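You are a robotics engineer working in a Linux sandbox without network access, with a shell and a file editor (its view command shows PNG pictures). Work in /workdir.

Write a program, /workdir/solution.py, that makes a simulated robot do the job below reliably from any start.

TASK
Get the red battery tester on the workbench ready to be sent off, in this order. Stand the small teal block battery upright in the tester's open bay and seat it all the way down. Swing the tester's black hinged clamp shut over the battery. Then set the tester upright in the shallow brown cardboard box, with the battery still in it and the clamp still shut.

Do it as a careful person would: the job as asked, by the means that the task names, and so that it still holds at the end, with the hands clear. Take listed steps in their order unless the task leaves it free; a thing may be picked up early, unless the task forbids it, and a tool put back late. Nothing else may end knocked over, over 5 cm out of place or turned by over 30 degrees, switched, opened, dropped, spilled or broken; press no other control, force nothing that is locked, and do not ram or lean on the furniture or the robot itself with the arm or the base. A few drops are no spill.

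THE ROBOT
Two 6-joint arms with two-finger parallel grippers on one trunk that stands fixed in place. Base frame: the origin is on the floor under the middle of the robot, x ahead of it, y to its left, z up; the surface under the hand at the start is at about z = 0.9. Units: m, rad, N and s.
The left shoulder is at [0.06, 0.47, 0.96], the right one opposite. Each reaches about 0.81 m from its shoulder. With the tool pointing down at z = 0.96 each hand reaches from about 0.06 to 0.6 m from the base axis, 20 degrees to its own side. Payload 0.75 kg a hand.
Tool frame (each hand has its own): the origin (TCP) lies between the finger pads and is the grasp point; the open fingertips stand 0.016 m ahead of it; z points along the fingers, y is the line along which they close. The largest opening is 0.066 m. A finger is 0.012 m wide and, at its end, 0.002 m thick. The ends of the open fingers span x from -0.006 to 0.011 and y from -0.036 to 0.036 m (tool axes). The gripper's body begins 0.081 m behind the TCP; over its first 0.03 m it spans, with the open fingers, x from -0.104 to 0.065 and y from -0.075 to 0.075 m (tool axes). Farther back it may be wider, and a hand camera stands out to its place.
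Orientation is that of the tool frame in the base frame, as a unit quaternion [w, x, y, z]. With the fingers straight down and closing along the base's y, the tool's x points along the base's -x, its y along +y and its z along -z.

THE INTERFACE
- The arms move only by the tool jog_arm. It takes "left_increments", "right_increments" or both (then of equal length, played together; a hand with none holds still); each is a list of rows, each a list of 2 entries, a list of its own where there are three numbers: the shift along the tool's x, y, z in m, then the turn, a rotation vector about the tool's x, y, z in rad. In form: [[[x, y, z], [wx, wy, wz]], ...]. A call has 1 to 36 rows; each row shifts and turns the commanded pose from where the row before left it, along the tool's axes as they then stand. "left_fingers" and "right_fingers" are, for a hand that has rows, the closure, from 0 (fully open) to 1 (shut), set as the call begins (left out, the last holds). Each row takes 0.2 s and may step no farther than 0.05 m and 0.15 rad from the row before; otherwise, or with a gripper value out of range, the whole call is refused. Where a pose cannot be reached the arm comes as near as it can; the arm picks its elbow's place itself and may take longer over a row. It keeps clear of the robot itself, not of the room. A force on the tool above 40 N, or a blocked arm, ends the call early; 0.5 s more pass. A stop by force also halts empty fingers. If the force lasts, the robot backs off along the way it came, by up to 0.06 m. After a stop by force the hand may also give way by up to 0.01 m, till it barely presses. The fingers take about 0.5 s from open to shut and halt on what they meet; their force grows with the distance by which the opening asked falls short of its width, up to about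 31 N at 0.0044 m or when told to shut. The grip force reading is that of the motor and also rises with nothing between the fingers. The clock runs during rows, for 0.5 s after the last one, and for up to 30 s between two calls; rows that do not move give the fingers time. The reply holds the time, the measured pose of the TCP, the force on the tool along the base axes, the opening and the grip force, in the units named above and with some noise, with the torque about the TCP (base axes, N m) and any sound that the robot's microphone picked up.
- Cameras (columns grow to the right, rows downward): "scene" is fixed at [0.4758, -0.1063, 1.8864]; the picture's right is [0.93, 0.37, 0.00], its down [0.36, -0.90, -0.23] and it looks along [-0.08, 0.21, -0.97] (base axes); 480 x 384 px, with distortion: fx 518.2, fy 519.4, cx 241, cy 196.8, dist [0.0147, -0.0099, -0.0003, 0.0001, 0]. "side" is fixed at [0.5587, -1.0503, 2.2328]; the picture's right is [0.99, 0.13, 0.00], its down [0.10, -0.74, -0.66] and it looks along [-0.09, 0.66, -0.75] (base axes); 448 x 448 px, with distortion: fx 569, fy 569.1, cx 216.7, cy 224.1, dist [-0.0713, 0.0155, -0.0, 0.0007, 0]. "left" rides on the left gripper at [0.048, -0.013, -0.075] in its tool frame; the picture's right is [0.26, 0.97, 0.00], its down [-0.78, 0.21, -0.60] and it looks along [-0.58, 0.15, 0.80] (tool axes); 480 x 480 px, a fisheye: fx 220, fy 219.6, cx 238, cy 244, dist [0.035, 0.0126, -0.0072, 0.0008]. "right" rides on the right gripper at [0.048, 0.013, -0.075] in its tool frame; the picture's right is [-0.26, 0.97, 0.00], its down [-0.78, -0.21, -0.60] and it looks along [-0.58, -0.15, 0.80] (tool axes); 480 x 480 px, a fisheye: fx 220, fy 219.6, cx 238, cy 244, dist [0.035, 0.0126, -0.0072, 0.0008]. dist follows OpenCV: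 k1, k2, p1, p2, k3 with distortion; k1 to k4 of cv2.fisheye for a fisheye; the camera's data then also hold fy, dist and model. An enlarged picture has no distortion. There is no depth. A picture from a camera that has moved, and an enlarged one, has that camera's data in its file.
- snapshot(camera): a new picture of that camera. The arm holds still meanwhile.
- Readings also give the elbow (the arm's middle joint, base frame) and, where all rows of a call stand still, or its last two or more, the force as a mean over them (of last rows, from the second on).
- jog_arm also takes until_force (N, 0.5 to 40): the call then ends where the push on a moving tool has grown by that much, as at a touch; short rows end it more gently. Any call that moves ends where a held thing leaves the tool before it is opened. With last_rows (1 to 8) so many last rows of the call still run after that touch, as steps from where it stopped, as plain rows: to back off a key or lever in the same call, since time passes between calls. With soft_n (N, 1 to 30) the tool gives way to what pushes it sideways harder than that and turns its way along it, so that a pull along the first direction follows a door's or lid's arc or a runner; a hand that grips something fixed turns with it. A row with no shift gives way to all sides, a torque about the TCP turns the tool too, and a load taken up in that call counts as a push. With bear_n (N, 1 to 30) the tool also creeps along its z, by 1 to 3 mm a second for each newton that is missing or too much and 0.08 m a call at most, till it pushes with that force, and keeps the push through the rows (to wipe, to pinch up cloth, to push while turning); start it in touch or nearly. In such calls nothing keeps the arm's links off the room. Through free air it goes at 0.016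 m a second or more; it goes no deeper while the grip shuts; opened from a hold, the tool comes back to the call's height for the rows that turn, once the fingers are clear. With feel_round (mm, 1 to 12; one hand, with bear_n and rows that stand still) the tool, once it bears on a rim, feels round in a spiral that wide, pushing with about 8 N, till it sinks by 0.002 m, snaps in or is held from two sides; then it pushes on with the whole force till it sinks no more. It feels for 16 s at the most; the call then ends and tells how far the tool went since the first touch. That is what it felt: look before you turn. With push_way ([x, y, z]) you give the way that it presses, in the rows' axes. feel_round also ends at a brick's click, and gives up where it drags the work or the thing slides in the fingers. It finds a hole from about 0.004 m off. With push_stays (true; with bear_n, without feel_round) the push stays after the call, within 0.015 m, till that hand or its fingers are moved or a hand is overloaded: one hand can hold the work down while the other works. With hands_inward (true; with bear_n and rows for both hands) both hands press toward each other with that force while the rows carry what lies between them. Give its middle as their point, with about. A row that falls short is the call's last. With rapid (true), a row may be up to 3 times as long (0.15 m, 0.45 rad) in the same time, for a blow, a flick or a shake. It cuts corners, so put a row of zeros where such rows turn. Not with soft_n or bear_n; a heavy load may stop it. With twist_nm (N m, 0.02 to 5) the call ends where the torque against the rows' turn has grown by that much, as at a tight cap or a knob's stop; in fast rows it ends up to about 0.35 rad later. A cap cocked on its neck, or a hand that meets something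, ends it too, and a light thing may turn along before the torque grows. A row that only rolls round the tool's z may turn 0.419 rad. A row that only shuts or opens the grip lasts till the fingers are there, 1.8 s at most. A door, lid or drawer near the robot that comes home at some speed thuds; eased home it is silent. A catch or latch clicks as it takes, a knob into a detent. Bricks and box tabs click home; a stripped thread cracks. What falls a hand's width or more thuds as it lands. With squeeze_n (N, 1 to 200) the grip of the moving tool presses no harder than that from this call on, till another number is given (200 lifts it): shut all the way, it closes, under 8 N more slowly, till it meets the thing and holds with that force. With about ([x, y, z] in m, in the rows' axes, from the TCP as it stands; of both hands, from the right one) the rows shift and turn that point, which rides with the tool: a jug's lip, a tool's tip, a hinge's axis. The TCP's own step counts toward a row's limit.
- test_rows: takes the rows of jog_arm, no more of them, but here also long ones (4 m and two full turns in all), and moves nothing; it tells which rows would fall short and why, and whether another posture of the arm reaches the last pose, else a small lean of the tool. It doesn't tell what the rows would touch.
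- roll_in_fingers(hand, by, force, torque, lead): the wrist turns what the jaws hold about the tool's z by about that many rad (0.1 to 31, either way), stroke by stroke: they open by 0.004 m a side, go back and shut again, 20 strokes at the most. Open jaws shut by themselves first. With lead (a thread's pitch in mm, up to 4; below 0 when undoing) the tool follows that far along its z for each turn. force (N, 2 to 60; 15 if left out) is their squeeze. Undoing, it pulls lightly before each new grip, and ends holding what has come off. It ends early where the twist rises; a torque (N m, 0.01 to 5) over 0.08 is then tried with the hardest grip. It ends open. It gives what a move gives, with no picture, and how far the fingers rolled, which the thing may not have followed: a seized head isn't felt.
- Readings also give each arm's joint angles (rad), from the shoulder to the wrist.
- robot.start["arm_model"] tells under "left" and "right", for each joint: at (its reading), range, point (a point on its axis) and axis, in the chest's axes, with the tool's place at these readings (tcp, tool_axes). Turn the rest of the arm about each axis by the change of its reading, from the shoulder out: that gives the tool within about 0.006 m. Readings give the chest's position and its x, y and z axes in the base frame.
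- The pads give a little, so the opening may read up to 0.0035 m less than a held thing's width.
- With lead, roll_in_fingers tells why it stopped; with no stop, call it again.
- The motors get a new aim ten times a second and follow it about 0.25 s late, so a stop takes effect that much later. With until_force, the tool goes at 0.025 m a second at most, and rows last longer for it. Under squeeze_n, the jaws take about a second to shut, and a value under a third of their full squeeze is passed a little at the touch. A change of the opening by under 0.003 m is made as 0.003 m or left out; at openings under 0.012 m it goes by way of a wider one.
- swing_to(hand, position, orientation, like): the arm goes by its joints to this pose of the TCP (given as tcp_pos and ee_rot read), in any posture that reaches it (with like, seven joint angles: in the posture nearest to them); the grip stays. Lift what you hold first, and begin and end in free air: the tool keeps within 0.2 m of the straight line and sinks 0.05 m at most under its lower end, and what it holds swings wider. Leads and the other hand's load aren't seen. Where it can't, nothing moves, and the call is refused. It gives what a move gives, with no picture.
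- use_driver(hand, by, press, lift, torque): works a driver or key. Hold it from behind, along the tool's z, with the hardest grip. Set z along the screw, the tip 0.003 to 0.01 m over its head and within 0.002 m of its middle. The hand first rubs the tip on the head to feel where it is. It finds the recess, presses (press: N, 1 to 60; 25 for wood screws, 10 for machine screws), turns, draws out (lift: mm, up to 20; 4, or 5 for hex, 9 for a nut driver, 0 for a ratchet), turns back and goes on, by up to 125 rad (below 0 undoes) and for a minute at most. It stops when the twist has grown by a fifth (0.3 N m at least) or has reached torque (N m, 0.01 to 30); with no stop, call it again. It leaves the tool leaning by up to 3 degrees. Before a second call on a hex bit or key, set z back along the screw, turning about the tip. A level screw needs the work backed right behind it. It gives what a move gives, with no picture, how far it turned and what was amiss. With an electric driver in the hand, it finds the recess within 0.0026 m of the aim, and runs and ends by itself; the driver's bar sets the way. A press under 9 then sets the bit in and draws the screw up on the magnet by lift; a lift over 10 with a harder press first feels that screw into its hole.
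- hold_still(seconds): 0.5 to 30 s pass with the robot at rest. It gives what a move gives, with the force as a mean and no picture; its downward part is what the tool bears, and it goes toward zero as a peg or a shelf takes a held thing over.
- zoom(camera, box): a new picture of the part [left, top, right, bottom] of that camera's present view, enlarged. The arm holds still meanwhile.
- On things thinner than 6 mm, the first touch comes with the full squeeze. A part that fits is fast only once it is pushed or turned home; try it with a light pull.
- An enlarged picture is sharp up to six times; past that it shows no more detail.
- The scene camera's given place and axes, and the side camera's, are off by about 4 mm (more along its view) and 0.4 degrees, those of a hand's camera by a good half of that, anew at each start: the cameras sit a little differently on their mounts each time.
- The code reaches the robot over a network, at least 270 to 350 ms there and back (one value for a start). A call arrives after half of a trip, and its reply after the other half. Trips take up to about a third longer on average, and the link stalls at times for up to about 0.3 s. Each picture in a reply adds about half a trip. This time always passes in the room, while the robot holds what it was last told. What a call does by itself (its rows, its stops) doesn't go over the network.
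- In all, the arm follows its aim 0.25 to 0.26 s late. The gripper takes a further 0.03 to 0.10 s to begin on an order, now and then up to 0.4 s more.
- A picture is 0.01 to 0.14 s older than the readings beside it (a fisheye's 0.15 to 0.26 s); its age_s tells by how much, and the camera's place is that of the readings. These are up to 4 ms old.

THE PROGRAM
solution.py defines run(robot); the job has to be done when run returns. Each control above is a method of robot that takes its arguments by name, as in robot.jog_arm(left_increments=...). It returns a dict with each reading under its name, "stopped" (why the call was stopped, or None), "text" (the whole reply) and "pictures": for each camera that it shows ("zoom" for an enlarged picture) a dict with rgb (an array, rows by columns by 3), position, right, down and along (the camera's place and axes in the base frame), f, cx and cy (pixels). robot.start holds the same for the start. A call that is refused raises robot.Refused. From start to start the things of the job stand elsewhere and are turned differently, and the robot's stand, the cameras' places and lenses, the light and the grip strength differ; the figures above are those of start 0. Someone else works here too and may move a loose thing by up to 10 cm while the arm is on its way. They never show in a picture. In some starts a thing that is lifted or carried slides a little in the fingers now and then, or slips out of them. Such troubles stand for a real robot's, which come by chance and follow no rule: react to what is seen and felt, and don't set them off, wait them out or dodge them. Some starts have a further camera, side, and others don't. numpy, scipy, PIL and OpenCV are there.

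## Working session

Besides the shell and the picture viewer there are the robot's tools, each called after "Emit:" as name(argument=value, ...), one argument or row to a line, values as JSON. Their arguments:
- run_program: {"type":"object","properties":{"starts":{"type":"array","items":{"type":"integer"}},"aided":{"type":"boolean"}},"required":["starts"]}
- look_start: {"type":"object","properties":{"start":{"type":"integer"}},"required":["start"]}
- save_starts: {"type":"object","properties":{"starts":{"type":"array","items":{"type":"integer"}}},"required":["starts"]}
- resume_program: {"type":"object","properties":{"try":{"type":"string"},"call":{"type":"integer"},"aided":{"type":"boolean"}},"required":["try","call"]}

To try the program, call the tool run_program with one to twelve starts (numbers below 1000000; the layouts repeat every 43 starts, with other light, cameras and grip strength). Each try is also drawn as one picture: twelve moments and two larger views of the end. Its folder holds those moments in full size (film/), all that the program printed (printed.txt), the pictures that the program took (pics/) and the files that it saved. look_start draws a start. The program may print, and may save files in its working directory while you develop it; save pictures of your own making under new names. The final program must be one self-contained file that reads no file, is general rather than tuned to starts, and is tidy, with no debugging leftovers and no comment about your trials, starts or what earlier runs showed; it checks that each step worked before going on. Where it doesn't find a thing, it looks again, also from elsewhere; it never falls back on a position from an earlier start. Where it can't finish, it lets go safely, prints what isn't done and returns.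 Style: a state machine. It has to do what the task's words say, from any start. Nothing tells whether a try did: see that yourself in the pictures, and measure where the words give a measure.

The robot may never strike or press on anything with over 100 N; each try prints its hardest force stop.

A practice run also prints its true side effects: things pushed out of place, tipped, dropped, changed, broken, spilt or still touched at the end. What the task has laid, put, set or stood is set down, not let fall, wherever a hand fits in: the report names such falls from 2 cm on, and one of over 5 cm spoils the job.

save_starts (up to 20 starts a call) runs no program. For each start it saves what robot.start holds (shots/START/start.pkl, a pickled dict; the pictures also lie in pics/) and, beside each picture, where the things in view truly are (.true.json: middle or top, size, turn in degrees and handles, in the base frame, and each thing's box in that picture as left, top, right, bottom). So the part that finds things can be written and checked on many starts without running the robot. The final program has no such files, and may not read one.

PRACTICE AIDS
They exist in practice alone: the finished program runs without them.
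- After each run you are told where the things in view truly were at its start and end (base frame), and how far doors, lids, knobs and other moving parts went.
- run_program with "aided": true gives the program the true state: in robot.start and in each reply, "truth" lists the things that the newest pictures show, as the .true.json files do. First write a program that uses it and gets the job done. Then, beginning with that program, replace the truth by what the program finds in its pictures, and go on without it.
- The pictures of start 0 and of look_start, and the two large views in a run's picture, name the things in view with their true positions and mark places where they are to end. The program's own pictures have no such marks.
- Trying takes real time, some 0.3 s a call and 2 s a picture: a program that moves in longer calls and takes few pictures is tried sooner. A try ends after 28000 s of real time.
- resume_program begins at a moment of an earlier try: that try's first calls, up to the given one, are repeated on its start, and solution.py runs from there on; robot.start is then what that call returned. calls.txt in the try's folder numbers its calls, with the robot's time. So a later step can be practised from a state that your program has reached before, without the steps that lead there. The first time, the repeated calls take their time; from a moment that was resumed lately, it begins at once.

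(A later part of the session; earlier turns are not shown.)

```bash
cd /workdir; sed -n 312,352p src/b_pic.py; cat src/d_plan.py
```

```text
    return sorted(found, key=lambda item: -item[0])


def match_silhouette(picture, mask, middle, parts, level, yaws, half, cell, scales=(0.92, 1.0, 1.08)):
    """Slides the shape's parts, each painted with its value, over the top view; gives the best poses."""
    evidence = np.where(mask, 1.0, -1.0) * picture.clear
    view, x, y = picture.top_view(evidence, middle, 1.6 * half, cell, BENCH + level)
    eye = picture.place[:3, 3] - [*middle, BENCH]
    size, found = round(half / cell), []
    for yaw, scale in itertools.product(yaws, scales if picture.on_hand else (1.0,)):
        canvas = np.zeros((2 * size + 1, 2 * size + 1), np.float32)
        for points, value in parts:
            points = points @ rot_z(yaw).T
            flat = eye[:2] + (points[:, :2] - eye[:2]) * (eye[2] - level) / np.maximum(eye[2] - points[:, 2:], 0.02)
            hull = cv2.convexHull(np.round((flat * scale / cell + size) * 16).astype(np.int32))
            cv2.fillConvexPoly(canvas, hull, value, shift=4)
        score = cv2.matchTemplate(view, canvas, cv2.TM_CCORR)
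        row, column = np.add(np.unravel_index(score.argmax(), score.shape), size)
        spot = np.array([x[row, column], y[row, column], BENCH + level])
        spot = picture.place[:3, 3] + (spot - picture.place[:3, 3]) / scale
        found.append((score.max() / abs(canvas).sum(), flat_pose(*spot[:2], yaw, spot[2] - level)))
    return [T for _, T in sorted(found, key=lambda item: -item[0])]


def reaches_for(picture, point, most, least=0.0):
    """Ever narrower search widths in pixels, between what these lengths measure at the point."""
    scale = picture.focus[0] / np.linalg.norm(point - picture.place[:3, 3])
    first, last = np.maximum([most * scale, least * scale], 3)
    return np.r_[np.geomspace(first, last, 7), last]


def fit_tester(picture, guess, clamp=None, loaded=False, off=7 * MM):
    return Fit(picture, inverse(picture.place) @ guess, lambda eye: tester_edges(eye, clamp, loaded),
               spread_for(picture), reaches_for(picture, guess[:3, 3], off, 1.8 * MM))


def refit_tester(picture, guess, clamp, loaded):
    """Fits the tester about where it is expected: first by its red outline, from a few starts if need be."""
    def red_edges(eye):
        edges = tester_edges(eye, clamp, loaded)
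        return edges[edges[:, 9] == RED]


# ---------------------------------------------------------------- keeping clear

def skin(cuboid, spacing):
    """Points spread over a cuboid's surface."""
    axes = [np.linspace(low, high, int((high - low) / spacing) + 2) for low, high in cuboid.T]
    points = np.stack(np.meshgrid(*axes), -1).reshape(-1, 3)
    return points[(np.isclose(points, cuboid[0]) | np.isclose(points, cuboid[1])).any(1)]


GRIPPER_BLOCKS = [block(-22, 24, -76, 76, -103, -75), block(24, 65, -27, 1, -94, -71),
                  block(-114, -50, -24, 24, -142, -95), block(-40, 32, -40, 40, -135, -86),
                  block(-33, 33, -33, 33, -230, -135)]
GRIPPER_BODY = np.vstack([skin(part, spacing * MM) for part, spacing in zip(GRIPPER_BLOCKS, (16, 14, 18, 25, 40))])
BENCH_TOP = (pose(EYE, (0.6, 0, BENCH)), block(-400, 400, -900, 900, -100, 0))
HOPELESS = 50.0
LIFT, CARRY = 0.015, 0.088


@functools.lru_cache(maxsize=None)
def gripper_points(opening):
    slices = finger_slices(opening)
    slices = np.concatenate([slices, (slices[:, :, :2] + slices[:, :, 2:]) / 2], 2)
    between = [slices[:, :-1] * (1 - share) + slices[:, 1:] * share for share in (0, 1 / 3, 2 / 3)]
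    return np.vstack([np.reshape(between, (-1, 3)), GRIPPER_BODY])


def skin_of(solids):
    return np.vstack([apply(T, skin(cuboid, 16 * MM)) for T, cuboid in solids])


def battery_showing(eye, clamp):
    """The points of a seated battery that show from this place in the tester's frame."""
    solids = tester_solids(HERE, clamp) + [(HERE, grown(BATTERY, -0.3 * MM) + SEAT)]
    return unhidden(skin(BATTERY, 3 * MM) + SEAT, eye, solids)


def clearance(poses, points, solids, most=0.06):
    """For each pose, the least distance of the points that it carries from the solids; negative inside."""
    poses = np.reshape(poses, (-1, 4, 4))
    least, extent = np.full(len(poses), most), np.linalg.norm(points, axis=1).max()
    for T, cuboid in solids:
        local, half = shifted(inverse(T), -cuboid.mean(0)) @ poses, (cuboid[1] - cuboid[0]) / 2
        near = np.linalg.norm(np.maximum(abs(local[:, :3, 3]) - half, 0), axis=1) < extent + least
        beyond = abs(local[near, :3, :3] @ points.T + local[near, :3, 3:]) - half[:, None]
        gaps = np.sqrt((np.maximum(beyond, 0) ** 2).sum(1)) + np.minimum(beyond.max(1), 0)
        least[near] = np.minimum(least[near], gaps.min(1))
    return least


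def shortfall_cost(have, wanted, least):
    return (np.maximum(wanted - have, 0) / (10 * MM)) ** 2 + HOPELESS * (have < least)


# ---------------------------------------------------------------- ways to do each step

def tip_at(point, heading, tilt):
    """The tool's pose with its fingertips at the point."""
    axes = tool_axes(heading, tilt)
    return pose(axes, point - axes @ TIP)


def backed(T, distance):
    return shifted(T, -distance * T[:3, 2])


class Way:
    """One way to do a step: the tool's poses in the frame of the thing it works on, and its cost."""

    def __init__(self, poses, opening, cost, width=0.0):
        self.poses, self.opening, self.cost, self.width = np.array(poses), opening, cost, width

    @property
    def on_collar(self):
        return self.width > 35 * MM

    @property
    def deep(self):
        """Whether a thing that is gripped in this way can slide a good bit without being lost."""
        return 10 * MM < self.width < 35 * MM

    def gap(self, frame, solids):
        return clearance(frame @ self.poses, gripper_points(self.opening), solids).min()


def grip_way(grip, opening, cost, width):
    return Way([backed(grip, 0.05), backed(grip, 0.022), grip], opening, cost, width)


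def views(point, distance, cost_of):
    """Ways to look at a point; cost_of rates the heading and the tilt."""
    return [Way([tip_at(point, heading, tilt) @ pose(EYE, (-0.018, 0, -distance))], WIDEST, cost_of(heading, tilt))
            for heading in np.arange(0, 360, 20) * DEG for tilt in np.array([5, 20, 35, 50]) * DEG]


def clear_of_clamp(ways, clamp):
    """The ways that keep off the clamp at this angle and off the button; those that come close cost more."""
    kept = []
    for way in ways:
        gap = way.gap(HERE, clamp_solids(clamp))
        if gap > 3 * MM and way.gap(HERE, [(HERE, BUTTON)]) > 4 * MM:
            way.cost += max(8 * MM - gap, 0) / (3 * MM)
            kept.append(way)
    return kept


def tester_grips(clamp):
    """Grips across the post from behind, across the bay's collar, or across the collar and the post.

    The collar is low, so that a tester that slides in the fingers is soon lost from it.
    """
    ways = [grip_way(tip_at(np.array([34, 43, 48]) * MM, -90 * DEG, tilt * DEG), 46 * MM, abs(tilt - 50) / 10, 24 * MM)
            for tilt in (44, 48, 52, 56)]
    for (x, y, heading, cost), tilt in itertools.product(
            ((34, 20, 90, 0.5), (34, 23, -90, 0.8), (33, 29, 0, 1.5), (34, 29, 180, 1.7)), np.arange(0, 56, 5) * DEG):
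        grip = tip_at(np.array([x, y, 34 + 6 * np.sin(tilt)]) * MM, heading * DEG, tilt)
        ways.append(grip_way(grip, 56 * MM if heading % 180 else 53 * MM, cost + (tilt / (50 * DEG)) ** 2, 40.5 * MM))
    return clear_of_clamp(ways, clamp)


def wall_grips(clamp):
    """Grips on a wall of the empty bay, for a tester that stands too close to something for any other."""
    front = [(34 + way * (tilt - 19) / 3, 11, 90 - 90 * way, tilt) for way in (1, -1) for tilt in range(25, 46, 5)]
    sides = [(x, 25 + tilt / 6, 90, tilt) for x in (16, 52) for tilt in range(10, 26, 5)]
    return clear_of_clamp([grip_way(tip_at(np.array([x, y, 35 + 6 * np.sin(tilt * DEG)]) * MM, heading * DEG, tilt * DEG),
                                    20 * MM, 8.0, 4.2 * MM) for x, y, heading, tilt in front + sides], clamp)


def battery_grip(heading, tilt, depth=23 * MM):
    """A grip in the battery's frame; a heading along its y takes it by the narrow faces."""
    grip = tip_at(np.array([0, 0, BATTERY[1, 2] - depth]) + rot_z(heading)[:, 0] * 2 * MM * np.sin(tilt), heading, tilt)
    width = 2 * abs(grip[:3, 1]) @ BATTERY[1]
    return grip_way(grip, round(width + 24 * MM, 3), 0.0, width)


def insertion_way(grip, width, cost=0.0):
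    """Brings the battery, held with this grip, over the bay and down into it, and draws back."""
    seated = shifted(grip, SEAT)
    above = shifted(seated, 0.03 * UP)
    front = shifted(above, np.cross(grip[:3, 1], UP) * -0.03 + 0.018 * UP)
    return Way([front, above, seated, backed(seated, 0.045)], round(width + 8 * MM, 3), cost, width)


def insertions():
    ways = []
    for heading, tilts, depth, cost in ((90, range(15, 51, 5), 24.5, 0.0), (0, range(30, 51, 5), 13, 7.0),
                                        (180, range(30, 51, 5), 13, 7.5)):
        for tilt in np.array(tilts) * DEG:
            take = battery_grip(heading * DEG, tilt, depth * MM)
            ways.append(insertion_way(take.poses[-1], take.width, cost + ((tilt - 25 * DEG) / (20 * DEG)) ** 2))
            ways[-1].take = take
    return ways


def clamp_pushes():
    """Ways to lay the inside of one open finger behind the clamp and draw it along its arc."""
    ways = []
    for side, skew, tilt in itertools.product((1, -1), np.arange(-40, 41, 20) * DEG, np.arange(15, 61, 15) * DEG):
        axes = tool_axes(np.arctan2(np.sin(skew), side * np.cos(skew)), tilt)
        pad = TIP + [0, side * WIDEST / 2, -12 * MM]
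        lead = 4 * MM + 9 * MM * abs(np.tan(skew))
        spots = [apply(clamp_frame(angle * DEG), [0, -50 * MM, 0]) + [0, lead + extra * MM, 0]
                 for angle, extra in ((115, 20), (115, 0), (100, 0), (85, 0), (70, 0), (55, 0), (42, 0))]
        poses = [pose(axes, spot - axes @ pad) for spot in spots]
        way = Way([backed(poses[0], 0.05)] + poses + [backed(poses[-1], 0.05)], WIDEST,
                  (skew / (35 * DEG)) ** 2 + (tilt / (40 * DEG) - 1) ** 2 + (tilt > 50 * DEG))
        if (Way(way.poses[:2], WIDEST, 0).gap(HERE, tester_solids(HERE, CLAMP_OPEN)) > 5 * MM
                and way.gap(HERE, tester_solids(HERE, 0.0)) > 8 * MM):
            ways.append(way)
    return ways


def clamp_pulls(clamp):
    """Ways to pinch the clamp's tab where it stands at this angle and draw it open."""
    ways, pad = [], TIP - 7 * MM * UP
    spots = [apply(clamp_frame(angle), [0, -55 * MM, -MM]) for angle in np.linspace(clamp, CLAMP_OPEN, 8)]
    for heading, tilt in ((90, 0), (90, 15), (90, 30), (90, 45), (-90, 0), (-90, 10)):
        axes = tool_axes(heading * DEG, tilt * DEG)
        poses = [pose(axes, spot - axes @ pad) for spot in spots]
        ways.append(Way([backed(poses[0], 0.05), backed(poses[0], 0.022), *poses, backed(poses[-1], 0.03)], 44 * MM,
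                        (tilt / 30 - 1) ** 2))
    return ways


# ---------------------------------------------------------------- planning

class Scene:
    """What is known of the things on the bench."""

    def __init__(self):
        self.tester = self.battery = self.box = None
        self.clamp, self.loaded = CLAMP_OPEN, False
        self.others = []

    @property
    def shut(self):
        return self.clamp < 9 * DEG

    @property
    def barred(self):
        """Whether the clamp stands in the battery's way."""
        return not self.loaded and self.clamp < 85 * DEG

    def in_box(self, points, margin=0.0):
        return self.box is not None and (abs(apply(inverse(self.box), points)[..., :2]) < BOX[1, :2] - margin).all()

    def floor_under(self, T):
        return BENCH + BOX_FLOOR * self.in_box(T[:3, 3])

    def floors_near(self, T):
        """The heights above the bench at which the battery may rest about here."""
        spot = (inverse(self.tester) @ T)[:2, 3]
        tops = [self.tester[2, 3] + part[1, 2] for part in (CASE, COLLAR)
                if (abs(spot - part.mean(0)[:2]) < np.ptp(part, axis=0)[:2] / 2 + 0.025).all()]
        return np.array([self.floor_under(T)] + tops) - BENCH

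    @property
    def battery_on_tester(self):
        return not self.loaded and apply(self.battery, BATTERY.mean(0))[2] > self.tester[2, 3] + CASE[1, 2]

    def shape(self, name, T=HERE):
        if name == "battery":
            return [(T, BATTERY)]
        return tester_solids(T, self.clamp) + [(T, BATTERY + SEAT)] * self.loaded

    def solids(self, *leave_out):
        solids = self.others + ([] if self.box is None else box_solids(self.box))
        for name, T in (("tester", self.tester), ("battery", None if self.loaded else self.battery)):
            if T is not None and name not in leave_out:
                solids = solids + self.shape(name, T)
        return solids


class Planner:
    """Chooses among the ways by what the arm reaches and what stands about."""

    def __init__(self, hand, scene):
        self.hand, self.scene = hand, scene
        self.least_gap, self.least_room = 6 * MM, 9 * MM
        self.insertions, self.pushes = insertions(), clamp_pushes()
        self.shut_grips = tester_grips(0.0)
        self.battery_grips = [battery_grip(heading * DEG, tilt * DEG)
                              for heading in (0, 90, 180, 270) for tilt in range(-130, 131, 10)]
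        self.open_views = views(np.array([15, 20, 45]) * MM, 0.145,
                                lambda heading, tilt: 1 - np.sin(heading) + (tilt / 0.5 - 1) ** 2)
        self.shut_views = views(np.array([15, 10, 45]) * MM, 0.145,
                                lambda heading, tilt: 3 * np.sin(heading) ** 2 + (tilt / 0.3 - 2) ** 2)
        self.battery_views = views(np.zeros(3), 0.12, lambda heading, tilt: (wrap(heading) / 1.5) ** 2 + tilt)
        self.top_views = views(np.zeros(3), 0.06, lambda heading, tilt: wrap(heading) ** 2 + tilt)
        self.box_views = views(np.zeros(3), 0.36, lambda heading, tilt: wrap(heading) ** 2 + (tilt / 0.6 - 1) ** 2)

    def pose_costs(self, poses):
        """The cost of tool poses by the arm's reach and by how low the gripper's body comes."""
        body = np.vstack([corners(part) for part in GRIPPER_BLOCKS[:3]])
        lowest = (poses[..., 2, :3] @ body.T).min(-1) + poses[..., 2, 3] - BENCH
        awkward = (poses[..., 2, 2] > -np.cos(62 * DEG)) | (abs(poses[..., 2, 1]) > 0.3)
        return (shortfall_cost(self.hand.room(poses), 30 * MM, self.least_room)
                + shortfall_cost(lowest, 35 * MM, 10 * MM) + 2 * HOPELESS * awkward)

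    def gap_cost(self, way, frame, solids):
        return shortfall_cost(way.gap(frame, solids), 24 * MM, self.least_gap)

    def costs(self, ways, frames):
        """For each frame and way, its cost without regard to what stands about."""
        poses = np.reshape(frames, (-1, 1, 1, 4, 4)) @ np.array([way.poses for way in ways])
        return self.pose_costs(poses).max(-1) + [way.cost for way in ways]

    def full_costs(self, ways, frame, solids):
        return self.costs(ways, frame)[0] + [self.gap_cost(way, frame, solids) for way in ways]

    def best(self, ways, frame, solids, extra=0.0):
        """The cheapest way, with its cost."""
        costs = self.costs(ways, frame)[0] + extra
        choice, least = None, np.inf
        for index in np.argsort(costs):
            if costs[index] >= least:
                break
            cost = costs[index] + self.gap_cost(ways[index], frame, solids)
            if cost < least:
                choice, least = ways[index], cost
        return choice, least

    def facing(self, point):
        """A frame at the point with its x pointing away from the shoulder."""
        return pose(rot_z(self.hand.reach.bearing(point)), point)

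    def resting_place(self, way):
        """The best place in the box for the tester when it is held in this way, with its cost."""
        box, yaws = self.scene.box, np.arange(0, 360, 10) * DEG
        spots, costs = [], []
        for yaw, margins in itertools.product(yaws, itertools.product((0.016, 0.025, 0.04, 0.06), repeat=2)):
            room = BOX[1, :2] - BOX_WALL - abs(rot_z(yaw)[:2, :2]) @ CASE[1, :2] - margins
            T = flat_pose(0, 0, yaw, BOX_FLOOR)
            spots += [shifted(T, [*(room * signs), 0]) for signs in itertools.product((-1, 1), repeat=2)]
            costs += [sum((max(0.04 - margin, 0) / 0.018) ** 2 for margin in margins)] * 4
        spots = box @ np.array(spots)
        raised = np.array([way.poses[0], way.poses[-1], shifted(way.poses[-1], CARRY * UP)])
        costs = costs + self.pose_costs(spots[:, None] @ raised).max(-1)
        choice, least, solids = None, np.inf, box_solids(box) + self.scene.others
        for index in np.argsort(costs)[:100]:
            if costs[index] >= least:
                break
            cost = costs[index] + self.gap_cost(way, spots[index], solids)
            if cost < least:
                choice, least = spots[index], cost
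        return choice, least

    def shifting_grips(self):
        return tester_grips(self.scene.clamp) + ([] if self.scene.loaded else wall_grips(self.scene.clamp))

    def boxing_costs(self):
        """The lift over the box's wall is worth turning the tester for the surer grip, once its clamp is shut."""
        risk = 20 if self.scene.shut else 2.5
        return np.array([self.resting_place(way)[1] + risk * (not way.deep) for way in self.shut_grips])

    def taking_costs(self):
        return self.full_costs([way.take for way in self.insertions], self.scene.battery, self.scene.solids("battery"))

    def tester_steps(self):
        """For each step still to be done on the tester, its ways and what each of them entails elsewhere."""
        if self.scene.barred:
            return [(clamp_pulls(self.scene.clamp), 0.0)]
        steps = [(self.shut_grips, self.boxing_costs())]
        if not self.scene.shut:
            steps.append((self.pushes, 0.0))
        if not self.scene.loaded:
            steps.append((self.insertions, np.minimum(self.taking_costs(), 4.0)))
        return steps

    def battery_steps(self):
        inserting = self.full_costs(self.insertions, self.scene.tester, self.scene.solids("tester", "battery"))
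        return [([way.take for way in self.insertions], inserting - inserting.min())]

    def raising_steps(self):
        """A lying battery is stood up with a grip that suits it both lying and standing."""
        spots = [self.facing(self.scene.battery[:3, 3] * [1, 1, 0] + BENCH * UP) @ pose(rot_z(yaw))
                 for yaw in np.arange(0, 360, 15) * DEG]
        return [(self.battery_grips, self.costs(self.battery_grips, spots).min(0))]

    def outlook(self, name, steps, place):
        """The cost of these steps when the thing stands at this place, and of getting at the battery then."""
        scene = self.scene
        cost = sum(self.best(ways, place, scene.solids(name), extra)[1] for ways, extra in steps)
        if name == "tester" and not scene.loaded:
            solids = scene.solids("tester", "battery") + scene.shape(name, place)
            cost += self.best(self.battery_grips, scene.battery, solids)[1]
        return cost

    def shift(self, name, grips, steps, rest, limit):
        """The best way to put a thing elsewhere on the bench before these steps: grip and place, or None."""
        now, solids = getattr(self.scene, name), self.scene.solids(name)
        taking = self.full_costs(grips, now, solids)
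        grips, taking = [way for way, cost in zip(grips, taking) if cost < HOPELESS], taking[taking < HOPELESS]
        places = np.array([flat_pose(now[0, 3] + dx, now[1, 3] + dy, yaw) @ rest
                           for yaw in np.arange(0, 360, 15) * DEG
                           for dx, dy in itertools.product(np.arange(-6, 7) * 0.03, repeat=2)])
        points = skin_of(self.scene.shape(name))
        places = places[on_bench(*places[:, :2, 3].T, 0.11) & (self.hand.reach.distance(places[:, :3, 3]) < 0.62)]
        places = places[np.array([not self.scene.in_box(T[:3, 3]) for T in places], bool)]
        costs = shortfall_cost(clearance(places, points, solids), 35 * MM, 12 * MM)
        places, costs = places[costs < HOPELESS], costs[costs < HOPELESS]
        if not grips or not len(places):
            return None
        turns = np.arccos(np.clip((np.trace(now[:3, :3].T @ places[:, :3, :3], 0, 1, 2) - 1) / 2, -1, 1))
        costs += np.linalg.norm(places[:, :3, 3] - now[:3, 3], axis=1) / 0.15 + (turns / 2) ** 2
        putting = (self.costs(grips, places) + taking).min(1)
        rough = costs + np.where(putting < HOPELESS, putting, np.inf)
        rough += sum((self.costs(ways, places) + extra).min(1) for ways, extra in steps)
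        choice = None
        for index in np.argsort(rough)[:60]:
            if rough[index] >= limit:
                break
            grip, own = self.best(grips, places[index], solids, taking)
            cost = own + costs[index] + self.outlook(name, steps, places[index])
            if cost < limit and name == "tester":
                cost += (2 if grip.deep else 10) * self.is_blocked(grip, now, places[index], points, solids)
            if own < HOPELESS and cost < limit:
                choice, limit = (grip, places[index]), cost
        return choice

    def is_blocked(self, grip, start, end, points, solids):
        """Whether a thing with these points would have to be lifted over something between two places."""
        tool = self.hand.reach.path(*(shifted(T @ grip.poses[-1], LIFT * UP) for T in (start, end)), 0.02, 0.25)
        points = np.vstack([apply(inverse(grip.poses[-1]), points), gripper_points(grip.width)])
        return clearance(tool, points, solids).min() < 10 * MM

    def retreat(self):
        """A pose a little back and up from the hand's, as far as the arm reaches."""
        start = self.hand.pose
        ends = np.array([shifted(backed(start, back), rise * UP) for back, rise in
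                         ((0.05, 0.01), (0.035, 0.02), (0.035, 0.005), (0.02, 0.02), (0.0, 0.03), (0.0, 0.0))])
        return ends[np.argmax(np.minimum(self.hand.room(ends), 8 * MM))]

    def route_options(self, start, goal, points):
        """Straight on, up and over, and round the side."""
        reach = self.hand.reach

        def over(T, height, pull=0.0):
            rise = max(BENCH + height - apply(T, points)[:, 2].min(), 0)
            return shifted(T, rise * UP - min(pull, rise) * rot_z(reach.bearing(T[:3, 3]))[:, 0])

        yield [goal]
        for height, pull in itertools.product((LIFT, 0.03, 0.05, CARRY + 0.005, 0.13, 0.175), (0, 0.03, 0.08)):
            yield [over(start, height, pull), over(goal, height, pull), goal]
        for height, pull in itertools.product((0.11, 0.175), (0, 0.05)):
            yield [backed(start, 0.05), over(backed(start, 0.05), height, pull), over(goal, height, pull), goal]
        for height in (LIFT, 0.03, 0.06, CARRY + 0.005):
            between = reach.path(over(start, height), over(goal, height), 0.01, 0.05)
            for way, distance in itertools.product(np.arange(8) * np.pi / 4, (0.06, 0.13)):
                aside = over(shifted(between[len(between) // 2], distance * rot_z(way)[:, 0]), height)
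                yield [over(start, height), aside, over(goal, height), goal]

    def route(self, goal, points, solids, height_cost=0.0):
        """Poses through which the hand, with these points riding on it, gets to the goal most safely."""
        start, choice, least = self.hand.pose, None, HOPELESS
        for vias in self.route_options(start, goal, points):
            poses = [start]
            for T in vias:
                poses += self.hand.reach.path(poses[-1], T, 0.015, 0.12)
            poses = np.array(poses)
            along = np.r_[0, np.cumsum(np.linalg.norm(np.diff(poses[:, :3, 3], axis=0), axis=1))]
            rooms = self.hand.room(poses)
            cost = 4 * shortfall_cost(rooms, min(rooms[0], rooms[-1], 25 * MM), min(rooms[0], rooms[-1], 4 * MM) - MM).max()
            cost += along[-1] / 0.2 + height_cost * (poses[:, 2, 3].max() - max(start[2, 3], goal[2, 3]))
            if cost < least:
                gaps = clearance(poses, points, solids)
                wanted = np.minimum(25 * MM, np.minimum(gaps[0] + 0.4 * along, gaps[-1] + 0.4 * (along[-1] - along)))
                cost += 4 * shortfall_cost(gaps, wanted, np.minimum(wanted - 8 * MM, 3 * MM)).max()
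            if cost < least:
                choice, least = vias, cost
        if choice is None:
            raise Trouble("no clear way for the hand")
        return choice
```

```bash
cd /workdir; sed -n 1,290p src/e_job.py
```

```text
# ---------------------------------------------------------------- the job

LIGHT_GRIP, FULL_GRIP = 4, 200


class State(enum.Enum):
    CLEAR_RIGHT_ARM = enum.auto()
    SURVEY = enum.auto()
    INSPECT = enum.auto()
    DECIDE = enum.auto()
    SHIFT = enum.auto()
    OPEN_CLAMP = enum.auto()
    TAKE_BATTERY = enum.auto()
    SEAT_BATTERY = enum.auto()
    SHUT_CLAMP = enum.auto()
    TAKE_TESTER = enum.auto()
    BOX_TESTER = enum.auto()
    LET_GO = enum.auto()
    WITHDRAW = enum.auto()
    END = enum.auto()


class Load:
    """The thing in the fingers: how it was gripped, where it stood and its pose between the pads."""

    def __init__(self, name, way, origin, tool):
        self.name, self.way, self.origin, self.tries = name, way, origin, 0
        held, planned = inverse(tool) @ origin, inverse(way.poses[-1])
        self.held = pose(rot(np.cross(held[:3, :3] @ planned[1, :3], EYE[1]))) @ held
        self.held[1, 3] = planned[1, 3]
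        self.first_axes = self.held[:3, :3]

    @property
    def stance(self):
        """Its pose between the pads once it stands; a tester that hangs askew turns back as it is set down."""
        if self.name == "battery":
            return self.held
        return pose(self.first_axes, TIP - self.first_axes @ apply(inverse(self.held), TIP))


class Job:
    """The state machine. Each state is the method of its name and returns the next state."""

    MOST_TROUBLES = 12
    MOST_SHIFTS = 6

    def __init__(self, robot):
        self.robot, self.hand, self.scene = robot, Hand(robot), Scene()
        self.planner = Planner(self.hand, self.scene)
        self.previous = self.load = self.plan = self.boxed = None
        self.troubles, self.shifts = [], 0

    def run(self):
        state = State.CLEAR_RIGHT_ARM
        while state is not State.END:
            try:
                self.previous, state = state, getattr(self, state.name.lower())()
            except Exception as trouble:
                self.troubles.append(str(trouble))
                print(f"{state.name}: {trouble}")
                hopeless = state is State.WITHDRAW or len(self.troubles) > self.MOST_TROUBLES + 4
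                state = State.END if hopeless else State.LET_GO
        print("Not done: " + "; ".join(self.left_to_do()) if self.left_to_do() else "Done.")

    def left_to_do(self):
        steps = (("seating the battery in the bay", self.scene.loaded), ("shutting the clamp", self.scene.shut),
                 ("setting the tester in the box", self.boxed))
        return [step for step, done in steps if not done]

    # ------------------------------------------------------------ states

    def clear_right_arm(self):
        """The left hand does the work, so the right one waits in front of its own shoulder."""
        spot = self.hand.reach.shoulder * [1, -1, 1] + [0.23, 0, 0.21]
        if np.linalg.norm(spot - self.robot.start["right_tcp_pos"]) > 0.08:
            self.robot.swing_to(hand="right", position=spot.tolist(), orientation=[0, 0, 1, 0],
                                like=list(self.robot.start["right_joint angles"]))
        return State.SURVEY

    def survey(self):
        """Finds the tester, the box, the battery and whatever else stands about."""
        hand, scene = self.hand, self.scene
        wide = []
        for turn in (1.3, 0.5):
            self.travel(self.lookout(len(self.troubles), turn), WIDEST)
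            wide.append(hand.look())
        fixed = [self.snapshot(camera) for camera in ("scene", "side") if camera in self.robot.start["pictures"]]
        fits = [search_tester(picture, scene.clamp, scene.loaded) for picture in fixed + wide]
        fit = max(filter(None, fits), key=lambda found: found.share * min(found.count, 120), default=None)
        if fit is None or fit.share < 0.4:
            raise Trouble("the tester was not found")
        scene.tester, scene.battery = self.upright(fit.pose), None
        hand.calibration.begin_stay()
        self.face_tester()
        fit = self.inspect_here()
        if fits[0] is not None and fits[0].share > 0.7 and gap_between(fits[0].pose, scene.tester)[0] < 0.03:
            self.note_tester(fit, fits[0].pose)
        wide = [*map(hand.update_place, wide), hand.look()]
        self.face(self.planner.box_views, self.planner.facing(search_box(fixed[:1] + wide)[0][:3, 3]))
        wide.append(hand.look())
        scene.box, score = search_box(fixed[:1] + wide)
        if score < 0.2:
            raise Trouble("the box was not found")
        scene.tester = self.upright(scene.tester)
        if not scene.loaded:
            self.find_battery(battery_spots(fixed[:1] + wide))
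            wide.append(hand.look())
        self.find_others(fixed[:1] + wide)
        self.note_boxed()
        return State.DECIDE

    def inspect(self):
        """Looks at the tester to check that the last step has had its effect."""
        scene = self.scene
        self.face_tester()
        self.inspect_here()
        self.note_boxed()
        if not scene.loaded and scene.battery is None:
            raise Trouble("the battery is not seated in the bay")
        if self.previous is State.OPEN_CLAMP and scene.barred:
            raise Trouble("the clamp has not opened")
        if self.previous is State.SHUT_CLAMP and not scene.shut:
            raise Trouble("the clamp has not shut")
        if self.previous is State.BOX_TESTER and not self.boxed:
            raise Trouble("the tester is not in the box")
        return State.DECIDE

    def decide(self):
        """Chooses the next step, and first turns or shifts a thing that stands awkwardly for the arm."""
        scene, planner = self.scene, self.planner
        if not self.left_to_do():
            return State.WITHDRAW
        if not scene.battery_on_tester and self.plan_shift("tester", planner.shifting_grips(), planner.tester_steps()):
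            return State.SHIFT
        if scene.barred:
            return State.OPEN_CLAMP
        if scene.loaded:
            return State.TAKE_TESTER if scene.shut else State.SHUT_CLAMP
        if lean_of(scene.battery) > 45 * DEG:
            lying = levelled(pose(scene.battery[:3, :3]), 0.0)
            if self.plan_shift("battery", planner.battery_grips, planner.raising_steps(), lying):
                return State.SHIFT
        if self.plan_shift("battery", planner.battery_grips, planner.battery_steps()):
            return State.SHIFT
        return State.TAKE_BATTERY

    def shift(self):
        name, grip, place = self.plan
        self.take(name, grip)
        self.put(place)
        self.shifts += 1
        if name == "tester":
            return State.INSPECT
        self.find_battery([place[:2, 3]])
        return State.DECIDE

    def open_clamp(self):
        """Opens a clamp that has been knocked shut over the empty bay."""
        hand, scene = self.hand, self.scene
        way = self.choose(clamp_pulls(scene.clamp), scene.tester, scene.solids("tester"))
        self.reach_round("tester", way)
        hand.squeeze(LIGHT_GRIP)
        hand.move(*(scene.tester @ way.poses[3:-1]), step=6 * MM)
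        scene.clamp = CLAMP_OPEN
        self.release(way.opening)
        return State.INSPECT

    def take_battery(self):
        self.plan = self.choose(self.planner.insertions, self.scene.tester, self.scene.solids("tester", "battery"),
                                self.planner.taking_costs())
        self.take("battery", self.plan.take)
        return State.SEAT_BATTERY

    def seat_battery(self):
        """Steers the battery over the bay by what the hand's camera shows of both, and lowers it home."""
        hand, scene, load = self.hand, self.scene, self.load

        def way():
            return insertion_way(inverse(load.held), load.way.width)

        def steer(height, within):
            for _ in range(4):
                target = shifted(scene.tester @ way().poses[2], height * UP)
                if hand.is_at(target, within, 5 * MM):
                    return True
                hand.settle(target, within, 3, 5 * MM)
                self.see_both(0.015)
            return hand.is_at(shifted(scene.tester @ way().poses[2], height * UP), 2 * within, 7 * MM)

        self.glance_at_tester()
        self.carry(scene.tester @ way().poses[0] @ load.held)
        self.see_both(0.03)
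        for _ in range(3):
            if steer(30 * MM, 3 * MM) and steer(20 * MM, 1.5 * MM):
                if self.lower(scene.tester @ way().poses[2]) < 7 * MM:
                    self.release(way().opening)
                    scene.battery, scene.loaded = None, True
                    return State.INSPECT
                hand.move(shifted(hand.pose, 0.016 * UP), step=0.01)
                self.see_both(0.015)
        raise Trouble("the battery does not go down into the bay")

    def shut_clamp(self):
        hand, scene = self.hand, self.scene
        way = self.choose(self.planner.pushes, scene.tester, scene.solids("tester"))
        self.travel(scene.tester @ way.poses[0], way.opening)
        self.see_tester(0.03)
        hand.settle(scene.tester @ way.poses[1], 2.5 * MM)
        for part in (way.poses[2:4], way.poses[4:6], way.poses[6:-1]):
            hand.move(*(scene.tester @ part), step=5 * MM)
        hand.move(shifted(scene.tester @ way.poses[-1], 0.015 * UP))
        scene.clamp, self.shifts = 0.0, 0
        return State.INSPECT

    def take_tester(self):
        self.take("tester", self.choose(self.planner.shut_grips, self.scene.tester, self.scene.solids("tester"),
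                                        self.planner.boxing_costs()))
        return State.BOX_TESTER

    def box_tester(self):
        """Carries the tester over the box, makes sure that the box is still there and sets it down."""
        for _ in range(4):
            place, cost = self.planner.resting_place(self.load.way)
            if cost >= HOPELESS:
                raise Trouble("no place in the box is within reach")
            self.carry(shifted(place, CARRY * UP))
            if not self.box_has_moved():
                self.see_load()
                self.put(place)
                return State.INSPECT
        raise Trouble("the box is not seen at rest")

    def let_go(self):
        """After trouble: sets down what is still held, right there if there is room or else where it came from."""
        hand, scene, load = self.hand, self.scene, self.load
        if load is not None and self.holding():
            load.tries += 1
            below = self.upright(hand.pose @ load.stance)
            room = clearance(below, skin_of(scene.shape(load.name)), scene.solids(load.name))[0]
            if load.tries < 3 and (load.name == "battery" or room < 6 * MM or not on_bench(*below[:2, 3], 0.08)):
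                hand.move(shifted(hand.pose, 0.015 * UP), step=0.01)
                self.put(load.origin)
            elif load.tries < 4:
                self.lower(below @ inverse(load.stance))
        if self.load is not None or self.holding():
            self.release(load.way.opening if load else 0.04)
        else:
            self.draw_back()
        return State.SURVEY if len(self.troubles) < self.MOST_TROUBLES else State.WITHDRAW

    def withdraw(self):
        self.travel(self.lookout(), WIDEST)
        return State.END

    # ------------------------------------------------------------ choosing

    def choose(self, ways, frame, solids, extra=0.0):
        way, cost = self.planner.best(ways, frame, solids, extra + self.whim(ways))
        if cost >= HOPELESS:
            raise Trouble("no way to do the step from here")
        return way

    def whim(self, ways):
        """Small costs that change with each trouble, so that a step is not tried the same way again."""
        count = len(self.troubles)
        return np.random.default_rng(count).random(len(ways)) * min(count, 3)

    def plan_shift(self, name, grips, steps, rest=HERE):
        """Plans a shift if it eases these steps; where nothing can be done, the margins are narrowed once."""
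        planner = self.planner
        cost = planner.outlook(name, steps, getattr(self.scene, name))
        found = self.shifts < self.MOST_SHIFTS and cost > 6 and planner.shift(name, grips, steps, rest, cost - 3)
        if found:
            self.plan = (name, *found)
        elif cost >= HOPELESS and planner.least_gap:
            planner.least_gap, planner.least_room = 0.0, 5 * MM
            raise Trouble(f"the {name} is hard to get at")
        return bool(found)

    def lookout(self, number=0, turn=0.5):
        """One of a few poses high over the bench's front edge, with the camera turned so far to the left."""
        bearing = (-0.85, -0.6, -1.05)[number % 3]
        return pose(tool_axes(bearing + turn, 0.2), self.hand.reach.shoulder + rot_z(bearing) @ [0.37, 0, 0.22])

    # ------------------------------------------------------------ seeing

    def snapshot(self, camera):
        return Picture(self.robot.snapshot(camera=camera)["pictures"][camera])
```

```bash
cd /workdir; sed -n 290,560p src/e_job.py; cat dev/dbg.py
```

```text
        return Picture(self.robot.snapshot(camera=camera)["pictures"][camera])

    def upright(self, T):
        return flat_pose(*T[:2, 3], yaw_of(T), self.scene.floor_under(T))

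    def face(self, ways, frame):
        way = self.planner.best(ways, frame, self.scene.solids(), self.whim(ways))[0]
        self.travel(frame @ way.poses[0], WIDEST)

    def see_tester(self, may_move, picture=None, clamp_known=True):
        """Measures the standing tester with the hand's camera, and the hand's lean by it."""
        scene = self.scene
        picture = picture or self.hand.look(skin_of(scene.shape("tester", scene.tester)))
        state = (scene.clamp if clamp_known else None, scene.loaded)
        fit = refit_tester(picture, scene.tester, *state)
        if fit.share < 0.6:
            fit = max(filter(None, (fit, search_tester(picture, *state))), key=lambda found: found.share)
        if not clamp_known and fit.count:
            fit = self.see_clamp(fit)
        if fit.share < 0.5 or fit.count < 50 or lean_of(fit.pose) > 10 * DEG:
            raise Trouble("the tester is not seen standing where it was")
        distance, angle = gap_between(self.upright(fit.pose), scene.tester)
        if distance > 0.022 or angle > 6 * DEG:
            self.hand.calibration.begin_stay()
        self.note_tester(fit)
        if distance > may_move or angle > may_move / 0.1:
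            raise Trouble("the tester has moved")
        return fit

    def glance_at_tester(self):
        """Checks from afar, before the hand sets out, that the tester has not been moved."""
        scene = self.scene
        for look in (functools.partial(self.snapshot, "scene"), self.hand.look):
            fit = search_tester(look(), scene.clamp, scene.loaded)
            if fit is not None and fit.share > 0.6 and fit.count > 80:
                if gap_between(self.upright(fit.pose), scene.tester)[0] > 0.035:
                    raise Trouble("the tester has been moved")
                return

    def note_tester(self, fit, anchor=None):
        hand = self.hand
        hand.calibration.note(hand.reading, hand.mount @ fit.seen, self.scene.floor_under(fit.pose), anchor)
        hand.update_place(fit.picture)
        self.scene.tester = self.upright(fit.pose)

    def see_clamp(self, fit):
        """Measures the clamp's angle, and the tester better with the clamp's help."""
        scene = self.scene
        for _ in range(2):
            angle, black = clamp_angle(fit.picture, fit.seen)
            rest = 0.0 if angle < 15 * DEG else CLAMP_OPEN if angle > 108 * DEG else angle
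            fit = fit_tester(fit.picture, fit.pose, rest, scene.loaded)
        if black < 0.45:
            raise Trouble("the clamp is not seen well")
        scene.clamp = rest if abs(angle - rest) < 10 * DEG else angle
        return fit

    def face_tester(self):
        self.face(self.planner.shut_views if self.scene.shut else self.planner.open_views, self.scene.tester)

    def inspect_here(self):
        """Measures the clamp's angle and whether the battery stands on the floor of the bay."""
        scene = self.scene
        sweep = [apply(clamp_frame(angle), corners(CLAMP_TAB)) for angle in (0, 1, CLAMP_OPEN)]
        picture = self.hand.look(apply(scene.tester, np.vstack([corners(CASE)] + sweep)))
        fit = self.see_tester(0.06, picture, clamp_known=False)
        points = battery_showing(inverse(fit.seen)[:3, 3], scene.clamp)
        if len(points) > 15:
            teal = picture.sample(picture.teal.astype(float), picture.project(apply(fit.seen, points)))
            scene.loaded = bool(teal.mean() > 0.15)
        if scene.loaded and not scene.shut:
            close = self.hand.look(apply(scene.tester, corners(grown(BATTERY, 12 * MM) + SEAT)))
            scene.loaded = battery_is_seated(close, inverse(close.place) @ scene.tester, scene.clamp)
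        return fit

    def find_others(self, pictures):
        """Finds what else stands about; what crowds the work is also looked at from above."""
        scene = self.scene
        scene.others = []
        known = scene.solids()
        scene.others = find_obstacles(pictures, known, scene.box)
        work = [T for T in (scene.tester, scene.battery) if T is not None]
        near = [solid for solid in scene.others if clearance(work, np.zeros((1, 3)), [solid], 0.2).min() < 0.13]
        if near:
            T, cuboid = max(near, key=lambda solid: np.prod(solid[1][1]))
            self.face(self.planner.top_views, self.planner.facing(T[:3, 3] + cuboid[1] * UP))
            scene.others = find_obstacles(pictures + [self.hand.look()], known, scene.box)

    def box_has_moved(self):
        """Looks at the box again, and notes where it is if that is elsewhere."""
        box, score = search_box([self.snapshot("scene")], self.scene.box)
        distance, angle = gap_between(box, self.scene.box)
        moved = score > 0.15 and (distance > 0.03 or angle > 6 * DEG)
        if moved:
            self.scene.box = box
        return moved

    def note_boxed(self):
        self.boxed = self.scene.in_box(apply(self.scene.tester, corners(CASE)), -3 * MM)

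    def find_battery(self, spots):
        """Looks closely at these places until the battery is found and its plus side told."""
        scene = self.scene
        for spot in list(spots)[:3]:
            scene.battery = flat_pose(*spot, 0)
            frame = self.planner.facing(np.array([*spot, BENCH + 0.02]))
            sightings = []
            for turn in (0, 1, -1):
                self.face(self.planner.battery_views, frame @ pose(rot_z(turn)))
                picture = self.hand.look(apply(frame, corners(block(-40, 40, -40, 40, -20, 30))))
                fit = search_battery(picture, spot, scene.floors_near(frame))
                if fit.worth < 0.7:
                    break
                found, lead = marked_way_round(fit)
                sightings.append((lead + 3 * fit.worth, self.at_rest(found)))
                scene.battery = max(sightings, key=lambda sighting: sighting[0])[1]
                if lead > 0.4:
                    break
            if sightings:
                return
        scene.battery = None
        raise Trouble("the battery was not found")

    def at_rest(self, T):
        """The pose in which the battery rests flat on what is under it, unless it plainly doesn't."""
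        flat = min((levelled(T, BENCH + floor) for floor in self.scene.floors_near(T)),
                   key=lambda rest: gap_between(rest, T)[0])
        distance, angle = gap_between(flat, T)
        return flat if distance < 0.018 and angle < 16 * DEG else T

    def see_battery(self, may_move):
        """Measures the resting battery with the hand's camera, and the hand's height by it."""
        hand, scene = self.hand, self.scene
        picture = hand.look(apply(scene.battery, corners(grown(BATTERY, 10 * MM))))
        nudges = sorted(itertools.product((0, -12, 12), (0, -12, 12), [0]), key=np.linalg.norm)
        fit = best_fit((fit_battery(picture, shifted(scene.battery, np.array(nudge) * MM)) for nudge in nudges), 0.9)
        if fit.worth < 0.65 or gap_between(fit.pose, scene.battery)[0] > may_move:
            raise Trouble("the battery is not seen where it was")
        scene.battery = self.at_rest(fit.pose)
        hand.calibration.rise += (apply(scene.battery, BATTERY.mean(0)) - apply(fit.pose, BATTERY.mean(0)))[2]

    def see_load(self):
        """Measures how the thing sits in the fingers."""
        hand, scene, load = self.hand, self.scene, self.load
        if not self.holding() or abs(hand.opening - load.way.width) > 5 * MM:
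            raise Trouble(f"the {load.name} has slipped out of the fingers")
        guess = hand.pose @ load.held
        if load.name == "tester":
            picture = hand.look(apply(guess, corners(CASE)))
            fit = best_fit((fit_tester(picture, T, scene.clamp, scene.loaded) for T in slides(guess, hand.pose)), 0.72)
        else:
            picture = hand.look(apply(guess, corners(grown(BATTERY, 5 * MM))))
            fit = fit_held_battery(picture, guess, hand.pose)
        if fit.worth < (0.3 if load.name == "tester" else 0.62):
            raise Trouble(f"the {load.name} does not sit right in the fingers")
        load.held = inverse(hand.pose) @ fit.pose

    def see_both(self, may_move):
        """Measures the held battery and the tester from the same place."""
        self.see_load()
        picture = self.hand.look(apply(self.scene.tester, corners(CASE)))
        picture.cover(apply(inverse(self.hand.mount) @ self.load.held, corners(grown(BATTERY, 2 * MM))))
        self.see_tester(may_move, picture)

    # ------------------------------------------------------------ moving

    def holding(self):
        return self.hand.opening > 2 * MM and self.hand.reply["left_finger_force"] > 8

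    def travel(self, goal, opening):
        """Takes the empty hand to the goal."""
        points = gripper_points(round(max(self.hand.opening, opening), 3))
        self.hand.move(*self.planner.route(goal, points, self.scene.solids() + [BENCH_TOP]), opening=opening)

    def carry(self, place, looks=2):
        """Takes the load to the place; once raised it is looked at, and the way chosen anew if it has slid."""
        hand, load = self.hand, self.load
        goal = place @ inverse(load.stance)
        skin = skin_of(self.scene.shape(load.name, load.held))
        points = np.vstack([gripper_points(round(hand.opening, 3)), skin])
        bench = shifted(BENCH_TOP[0], -12 * MM * UP), BENCH_TOP[1]
        for T in self.planner.route(goal, points, self.scene.solids(load.name) + [bench], 25 if load.way.deep else 120):
            rise = T[2, 3] - hand.pose[2, 3]
            if gap_between(hand.pose, T)[0] > 4 * MM:
                hand.move(T, step=0.02)
                hand.settle(shifted(T, max(hand.pose[2, 3] - T[2, 3], 0) * UP), 3 * MM, 2)
            if looks and rise > 0.035:
                held = load.held
                self.see_load()
                if abs(apply(load.held @ inverse(held), skin) - skin).max() > 6 * MM:
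                    self.carry(place, looks - 1)
                    return

    def reach_round(self, name, way):
        """Steers the open fingers by sight through the first three poses of the way."""
        hand, scene = self.hand, self.scene
        see = self.see_tester if name == "tester" else self.see_battery
        self.glance_at_tester()
        self.travel(getattr(scene, name) @ way.poses[0], way.opening)
        for T, may_move in zip(way.poses[1:], (0.03, 0.01)):
            see(may_move)
            arrived = hand.settle(getattr(scene, name) @ T)
        if not arrived:
            raise Trouble(f"the fingers did not get round the {name}")

    def take(self, name, way):
        """Grips the thing and lifts it a little."""
        hand = self.hand
        self.reach_round(name, way)
        if way.on_collar:
            hand.move(shifted(hand.pose, -4 * MM * UP), step=3 * MM)
        hand.squeeze(FULL_GRIP)
        if name == "tester" and hand.opening > way.width + 5 * MM:
            hand.grip(way.opening)
            hand.settle(backed(hand.pose, 3.5 * MM), MM)
            hand.squeeze(FULL_GRIP)
        if name == "tester":
            hand.calibration.begin_stay()
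        self.load = Load(name, way, getattr(self.scene, name), hand.pose)
        self.see_load()
        hand.settle(shifted(hand.pose, LIFT * UP), 2 * MM, 3)
        self.see_load()

    def put(self, place):
        """Carries the load over the place, sets it down and lets go."""
        load = self.load
        self.carry(shifted(place, LIFT * UP))
        with contextlib.suppress(Trouble):
            self.see_load()
        if self.lower(place @ inverse(load.stance)) > 0.025:
            raise Trouble(f"something is under the {load.name}")
        setattr(self.scene, load.name, place)
        self.release(load.way.opening)

    def lower(self, target):
        """Lowers the hand towards the target in steps until the load bears; gives how far above it that was."""
        hand, stalls = self.hand, 0
        while True:
            before = hand.pose
            height = before[2, 3] - target[2, 3]
            if stalls > (height > 2 * MM) or height < -0.025:
                return height
            axes = target if height > 8 * MM and not stalls else before
            hand.move(pose(axes[:3, :3], [*target[:2, 3], before[2, 3] - 4 * MM]), step=3 * MM)
            stalls = stalls + 1 if before[2, 3] - hand.pose[2, 3] < MM else 0

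    def release(self, opening):
        self.load = None
        self.hand.grip(opening)
        self.draw_back()

    def draw_back(self):
        if clearance(self.hand.pose, gripper_points(WIDEST), self.scene.solids() + [BENCH_TOP])[0] < 0.03:
            self.hand.move(self.planner.retreat(), step=0.01)


def run(robot):
    Job(robot).run()


import pickle,builtins,time,traceback
np.set_printoptions(precision=4,suppress=True,linewidth=200)
_F=open('dbg.txt','w')
def dprint(*a): builtins.print(*a,file=_F,flush=True)
GOAL=[HERE];LOG=[];J=[None];TR={}
def truth(r): return {t['name']+('_top' if 'top' in t else ''):t for t in r.get('truth',[])}
def nm(w):
    if w is None:return '--'
    T=w.poses[-1];return f"h{np.arctan2(-T[0,1],T[1,1])/DEG:.0f}t{np.arctan2(-T[2,0],-T[2,2])/DEG:.0f}"+'P'*int(w.width==24*MM)+'W'*int(0<w.width<5*MM)
def pl(T):return 'None' if T is None else f"({T[0,3]*1e3:.0f},{T[1,3]*1e3:.0f},{T[2,3]*1e3-900:.1f} y{yaw_of(T)/DEG:.0f} l{lean_of(T)/DEG:.1f})"
def v(a,k=1,n=0):return '['+' '.join(f"{x*k:.{n}f}" for x in a)+']'
class Proxy:
    def __init__(s,r): s.r=r;s.start=r.start;s.Refused=r.Refused;s.n=0
    def __getattr__(s,k):
        def f(**kw):
            r=getattr(s.r,k)(**kw);s.n+=1;TR.update(truth(r))
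            if k in('jog_arm','swing_to'):
                H=J[0].hand;old=H.reply;H.reply=r;M=H.reading;P=H.pose;H.reply=old
                extra=[l for l in r['text'].split('\n') if not l.startswith(('left_','right_','chest','clock','stops so far','head pan')) and 'joints allow' not in l];o=''
                tr=truth(r)
                for q in('battery tester','block battery'):
                    if q in tr:o+=f" {q[-6]}{v(np.array(tr[q]['centre'])-[0,0,.9],1e3)}{tr[q]['yaw']:.0f}/{tr[q]['tilt']}"
                if 'battery tester contact clamp' in tr:o+=f" cl{tr['battery tester contact clamp']['now']:.0f}"
                dprint(f"   .{s.n} t{r['clock']:.0f} n{len(kw.get('left_increments',[]))} p{v(P[:3,3]-[0,0,.9],1e3)} e{v(P[:3,3]-GOAL[0][:3,3],1e3)} q{v((H.reach.joints(M)[0]-H.reach.joints(H.aim)[0])[1:3],1e3)}{abs(H.reach.joints(M)[0]-H.reach.joints(H.aim)[0])[3:].max()*1e3:.0f} s{H.reach.joints(M)[1]*1e3:.0f} F{np.linalg.norm(r['left_contact_force']):.0f} op{r['left_opening']*1e3:.0f}/{r['left_finger_force']:.0f}{o}",r['stopped'] or '',extra or '')
            else: s.last=(s.n,list(r['pictures'].values())[0])
            return r
        return f
_pi=Picture.__init__
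def _pinit(s,d):
    _pi(s,d);s.data=d;s.n=J[0].robot.n if J[0] else 0
Picture.__init__=_pinit
def snap(p):return dict(n=p.n,pic={k:x for k,x in p.data.items()},place=p.place.copy(),clear=np.packbits(p.clear),on_hand=p.on_hand,truth=dict(TR))
def wrapf(name,show,keep=None):
    f=globals()[name]
    def g(*a,**k):
        r=f(*a,**k)
        if sys._getframe(1).f_code.co_name not in('fits','refit_tester','<genexpr>','<listcomp>','search_tester','search_battery') or name.startswith('search'):
            dprint('  ',name,show(r,*a));LOG.append((name,keep(r,*a) if keep else None))
        return r
    globals()[name]=g
import sys
print=lambda *a:(builtins.print(*a) if a[0].startswith(("Done","Not done")) else None)
_sf=lambda r,p,*a:'None' if r is None else f"#{r.picture.n} {r.worth:.2f} {r.share:.2f} {r.count} {pl(r.pose)}"
_kf=lambda r,p,*a:dict(p=snap(r.picture if r else p),seen=r and r.seen,share=r and r.share,args=a,mount=J[0].hand.mount,opening=J[0].hand.opening)
for _n in('fit_held_battery','best_fit','refit_tester','fit_tester','fit_battery','search_tester','search_battery'):wrapf(_n,_sf,_kf)
wrapf('clamp_angle',lambda r,*a:f"{r[0]/DEG:.0f} {r[1]:.2f}",lambda r,p,seen:dict(p=snap(p),seen=seen,r=r))
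wrapf('marked_way_round',lambda r,*a:f"{pl(r[0])} {r[1]:.2f}")
wrapf('search_box',lambda r,*a:f"{pl(r[0])} {r[1]:.2f}",lambda r,ps,*a:dict(ps=[snap(p) for p in ps],r=r))
wrapf('find_obstacles',lambda r,*a:' '.join(v([*T[:2,3],*c[1]],1e3) for T,c in r if T[1,3]>-.1),lambda r,ps,known,box:dict(ps=[snap(p) for p in ps],r=r,known=known,box=box))
def wrapm(cls,name,before=None,after=None):
    f=getattr(cls,name)
    def g(s,*a,**k):
        if before:dprint(before(s,*a))
        try:r=f(s,*a,**k)
        except Exception as t:
            if before and name.upper() in State.__members__:dprint('!!!',t if isinstance(t,Trouble) else 'CRASH '+repr(t)+' '+traceback.format_exc()[-600:].replace('\n','|'))
            raise
        if after:dprint(after(s,r,*a))
        return r
    setattr(cls,name,g)
for _s in State:
    if _s.name!='END':wrapm(Job,_s.name.lower(),lambda s,n=_s.name:f"== {n} T{pl(s.scene.tester)} B{pl(s.scene.battery)} cl{s.scene.clamp/DEG:.0f} loaded{s.scene.loaded} dq{v(s.hand.calibration.errors[:6],1/DEG)} off{v([*s.hand.calibration.errors[6:],s.hand.calibration.rise],1e3)}")
wrapm(Job,'take',lambda s,n,w:f" take {n} {nm(w)}")
wrapm(Job,'put',lambda s,p:f" put {pl(p)}")
wrapm(Job,'lower',lambda s,p,*a:f" lower {pl(p)}")
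wrapm(Job,'choose',None,lambda s,r,*a:f" choose {nm(r)}")
wrapm(Job,'see_load',None,lambda s,r,*a:f"   tip in load {v(apply(inverse(s.load.held),TIP),1e3,1)} turn {v(rot_vector((s.load.way.poses[-1]@s.load.held)[:3,:3]),1/DEG)}")
wrapm(Job,'see_both',None,lambda s,r,*a:f"   foot in bay {pl(shifted(inverse(s.scene.tester)@s.hand.pose@s.load.held,-SEAT+[0,0,.9]))}")
_mv=Hand.move
def _move(s,*t,**k):
    GOAL[0]=t[-1];return _mv(s,*t,**k)
Hand.move=_move
def run(robot):
    J[0]=Job(Proxy(robot))
    try:J[0].run()
    except Exception:
        dprint(traceback.format_exc());raise
    finally:pickle.dump(LOG,open('log.pkl','wb'))
```

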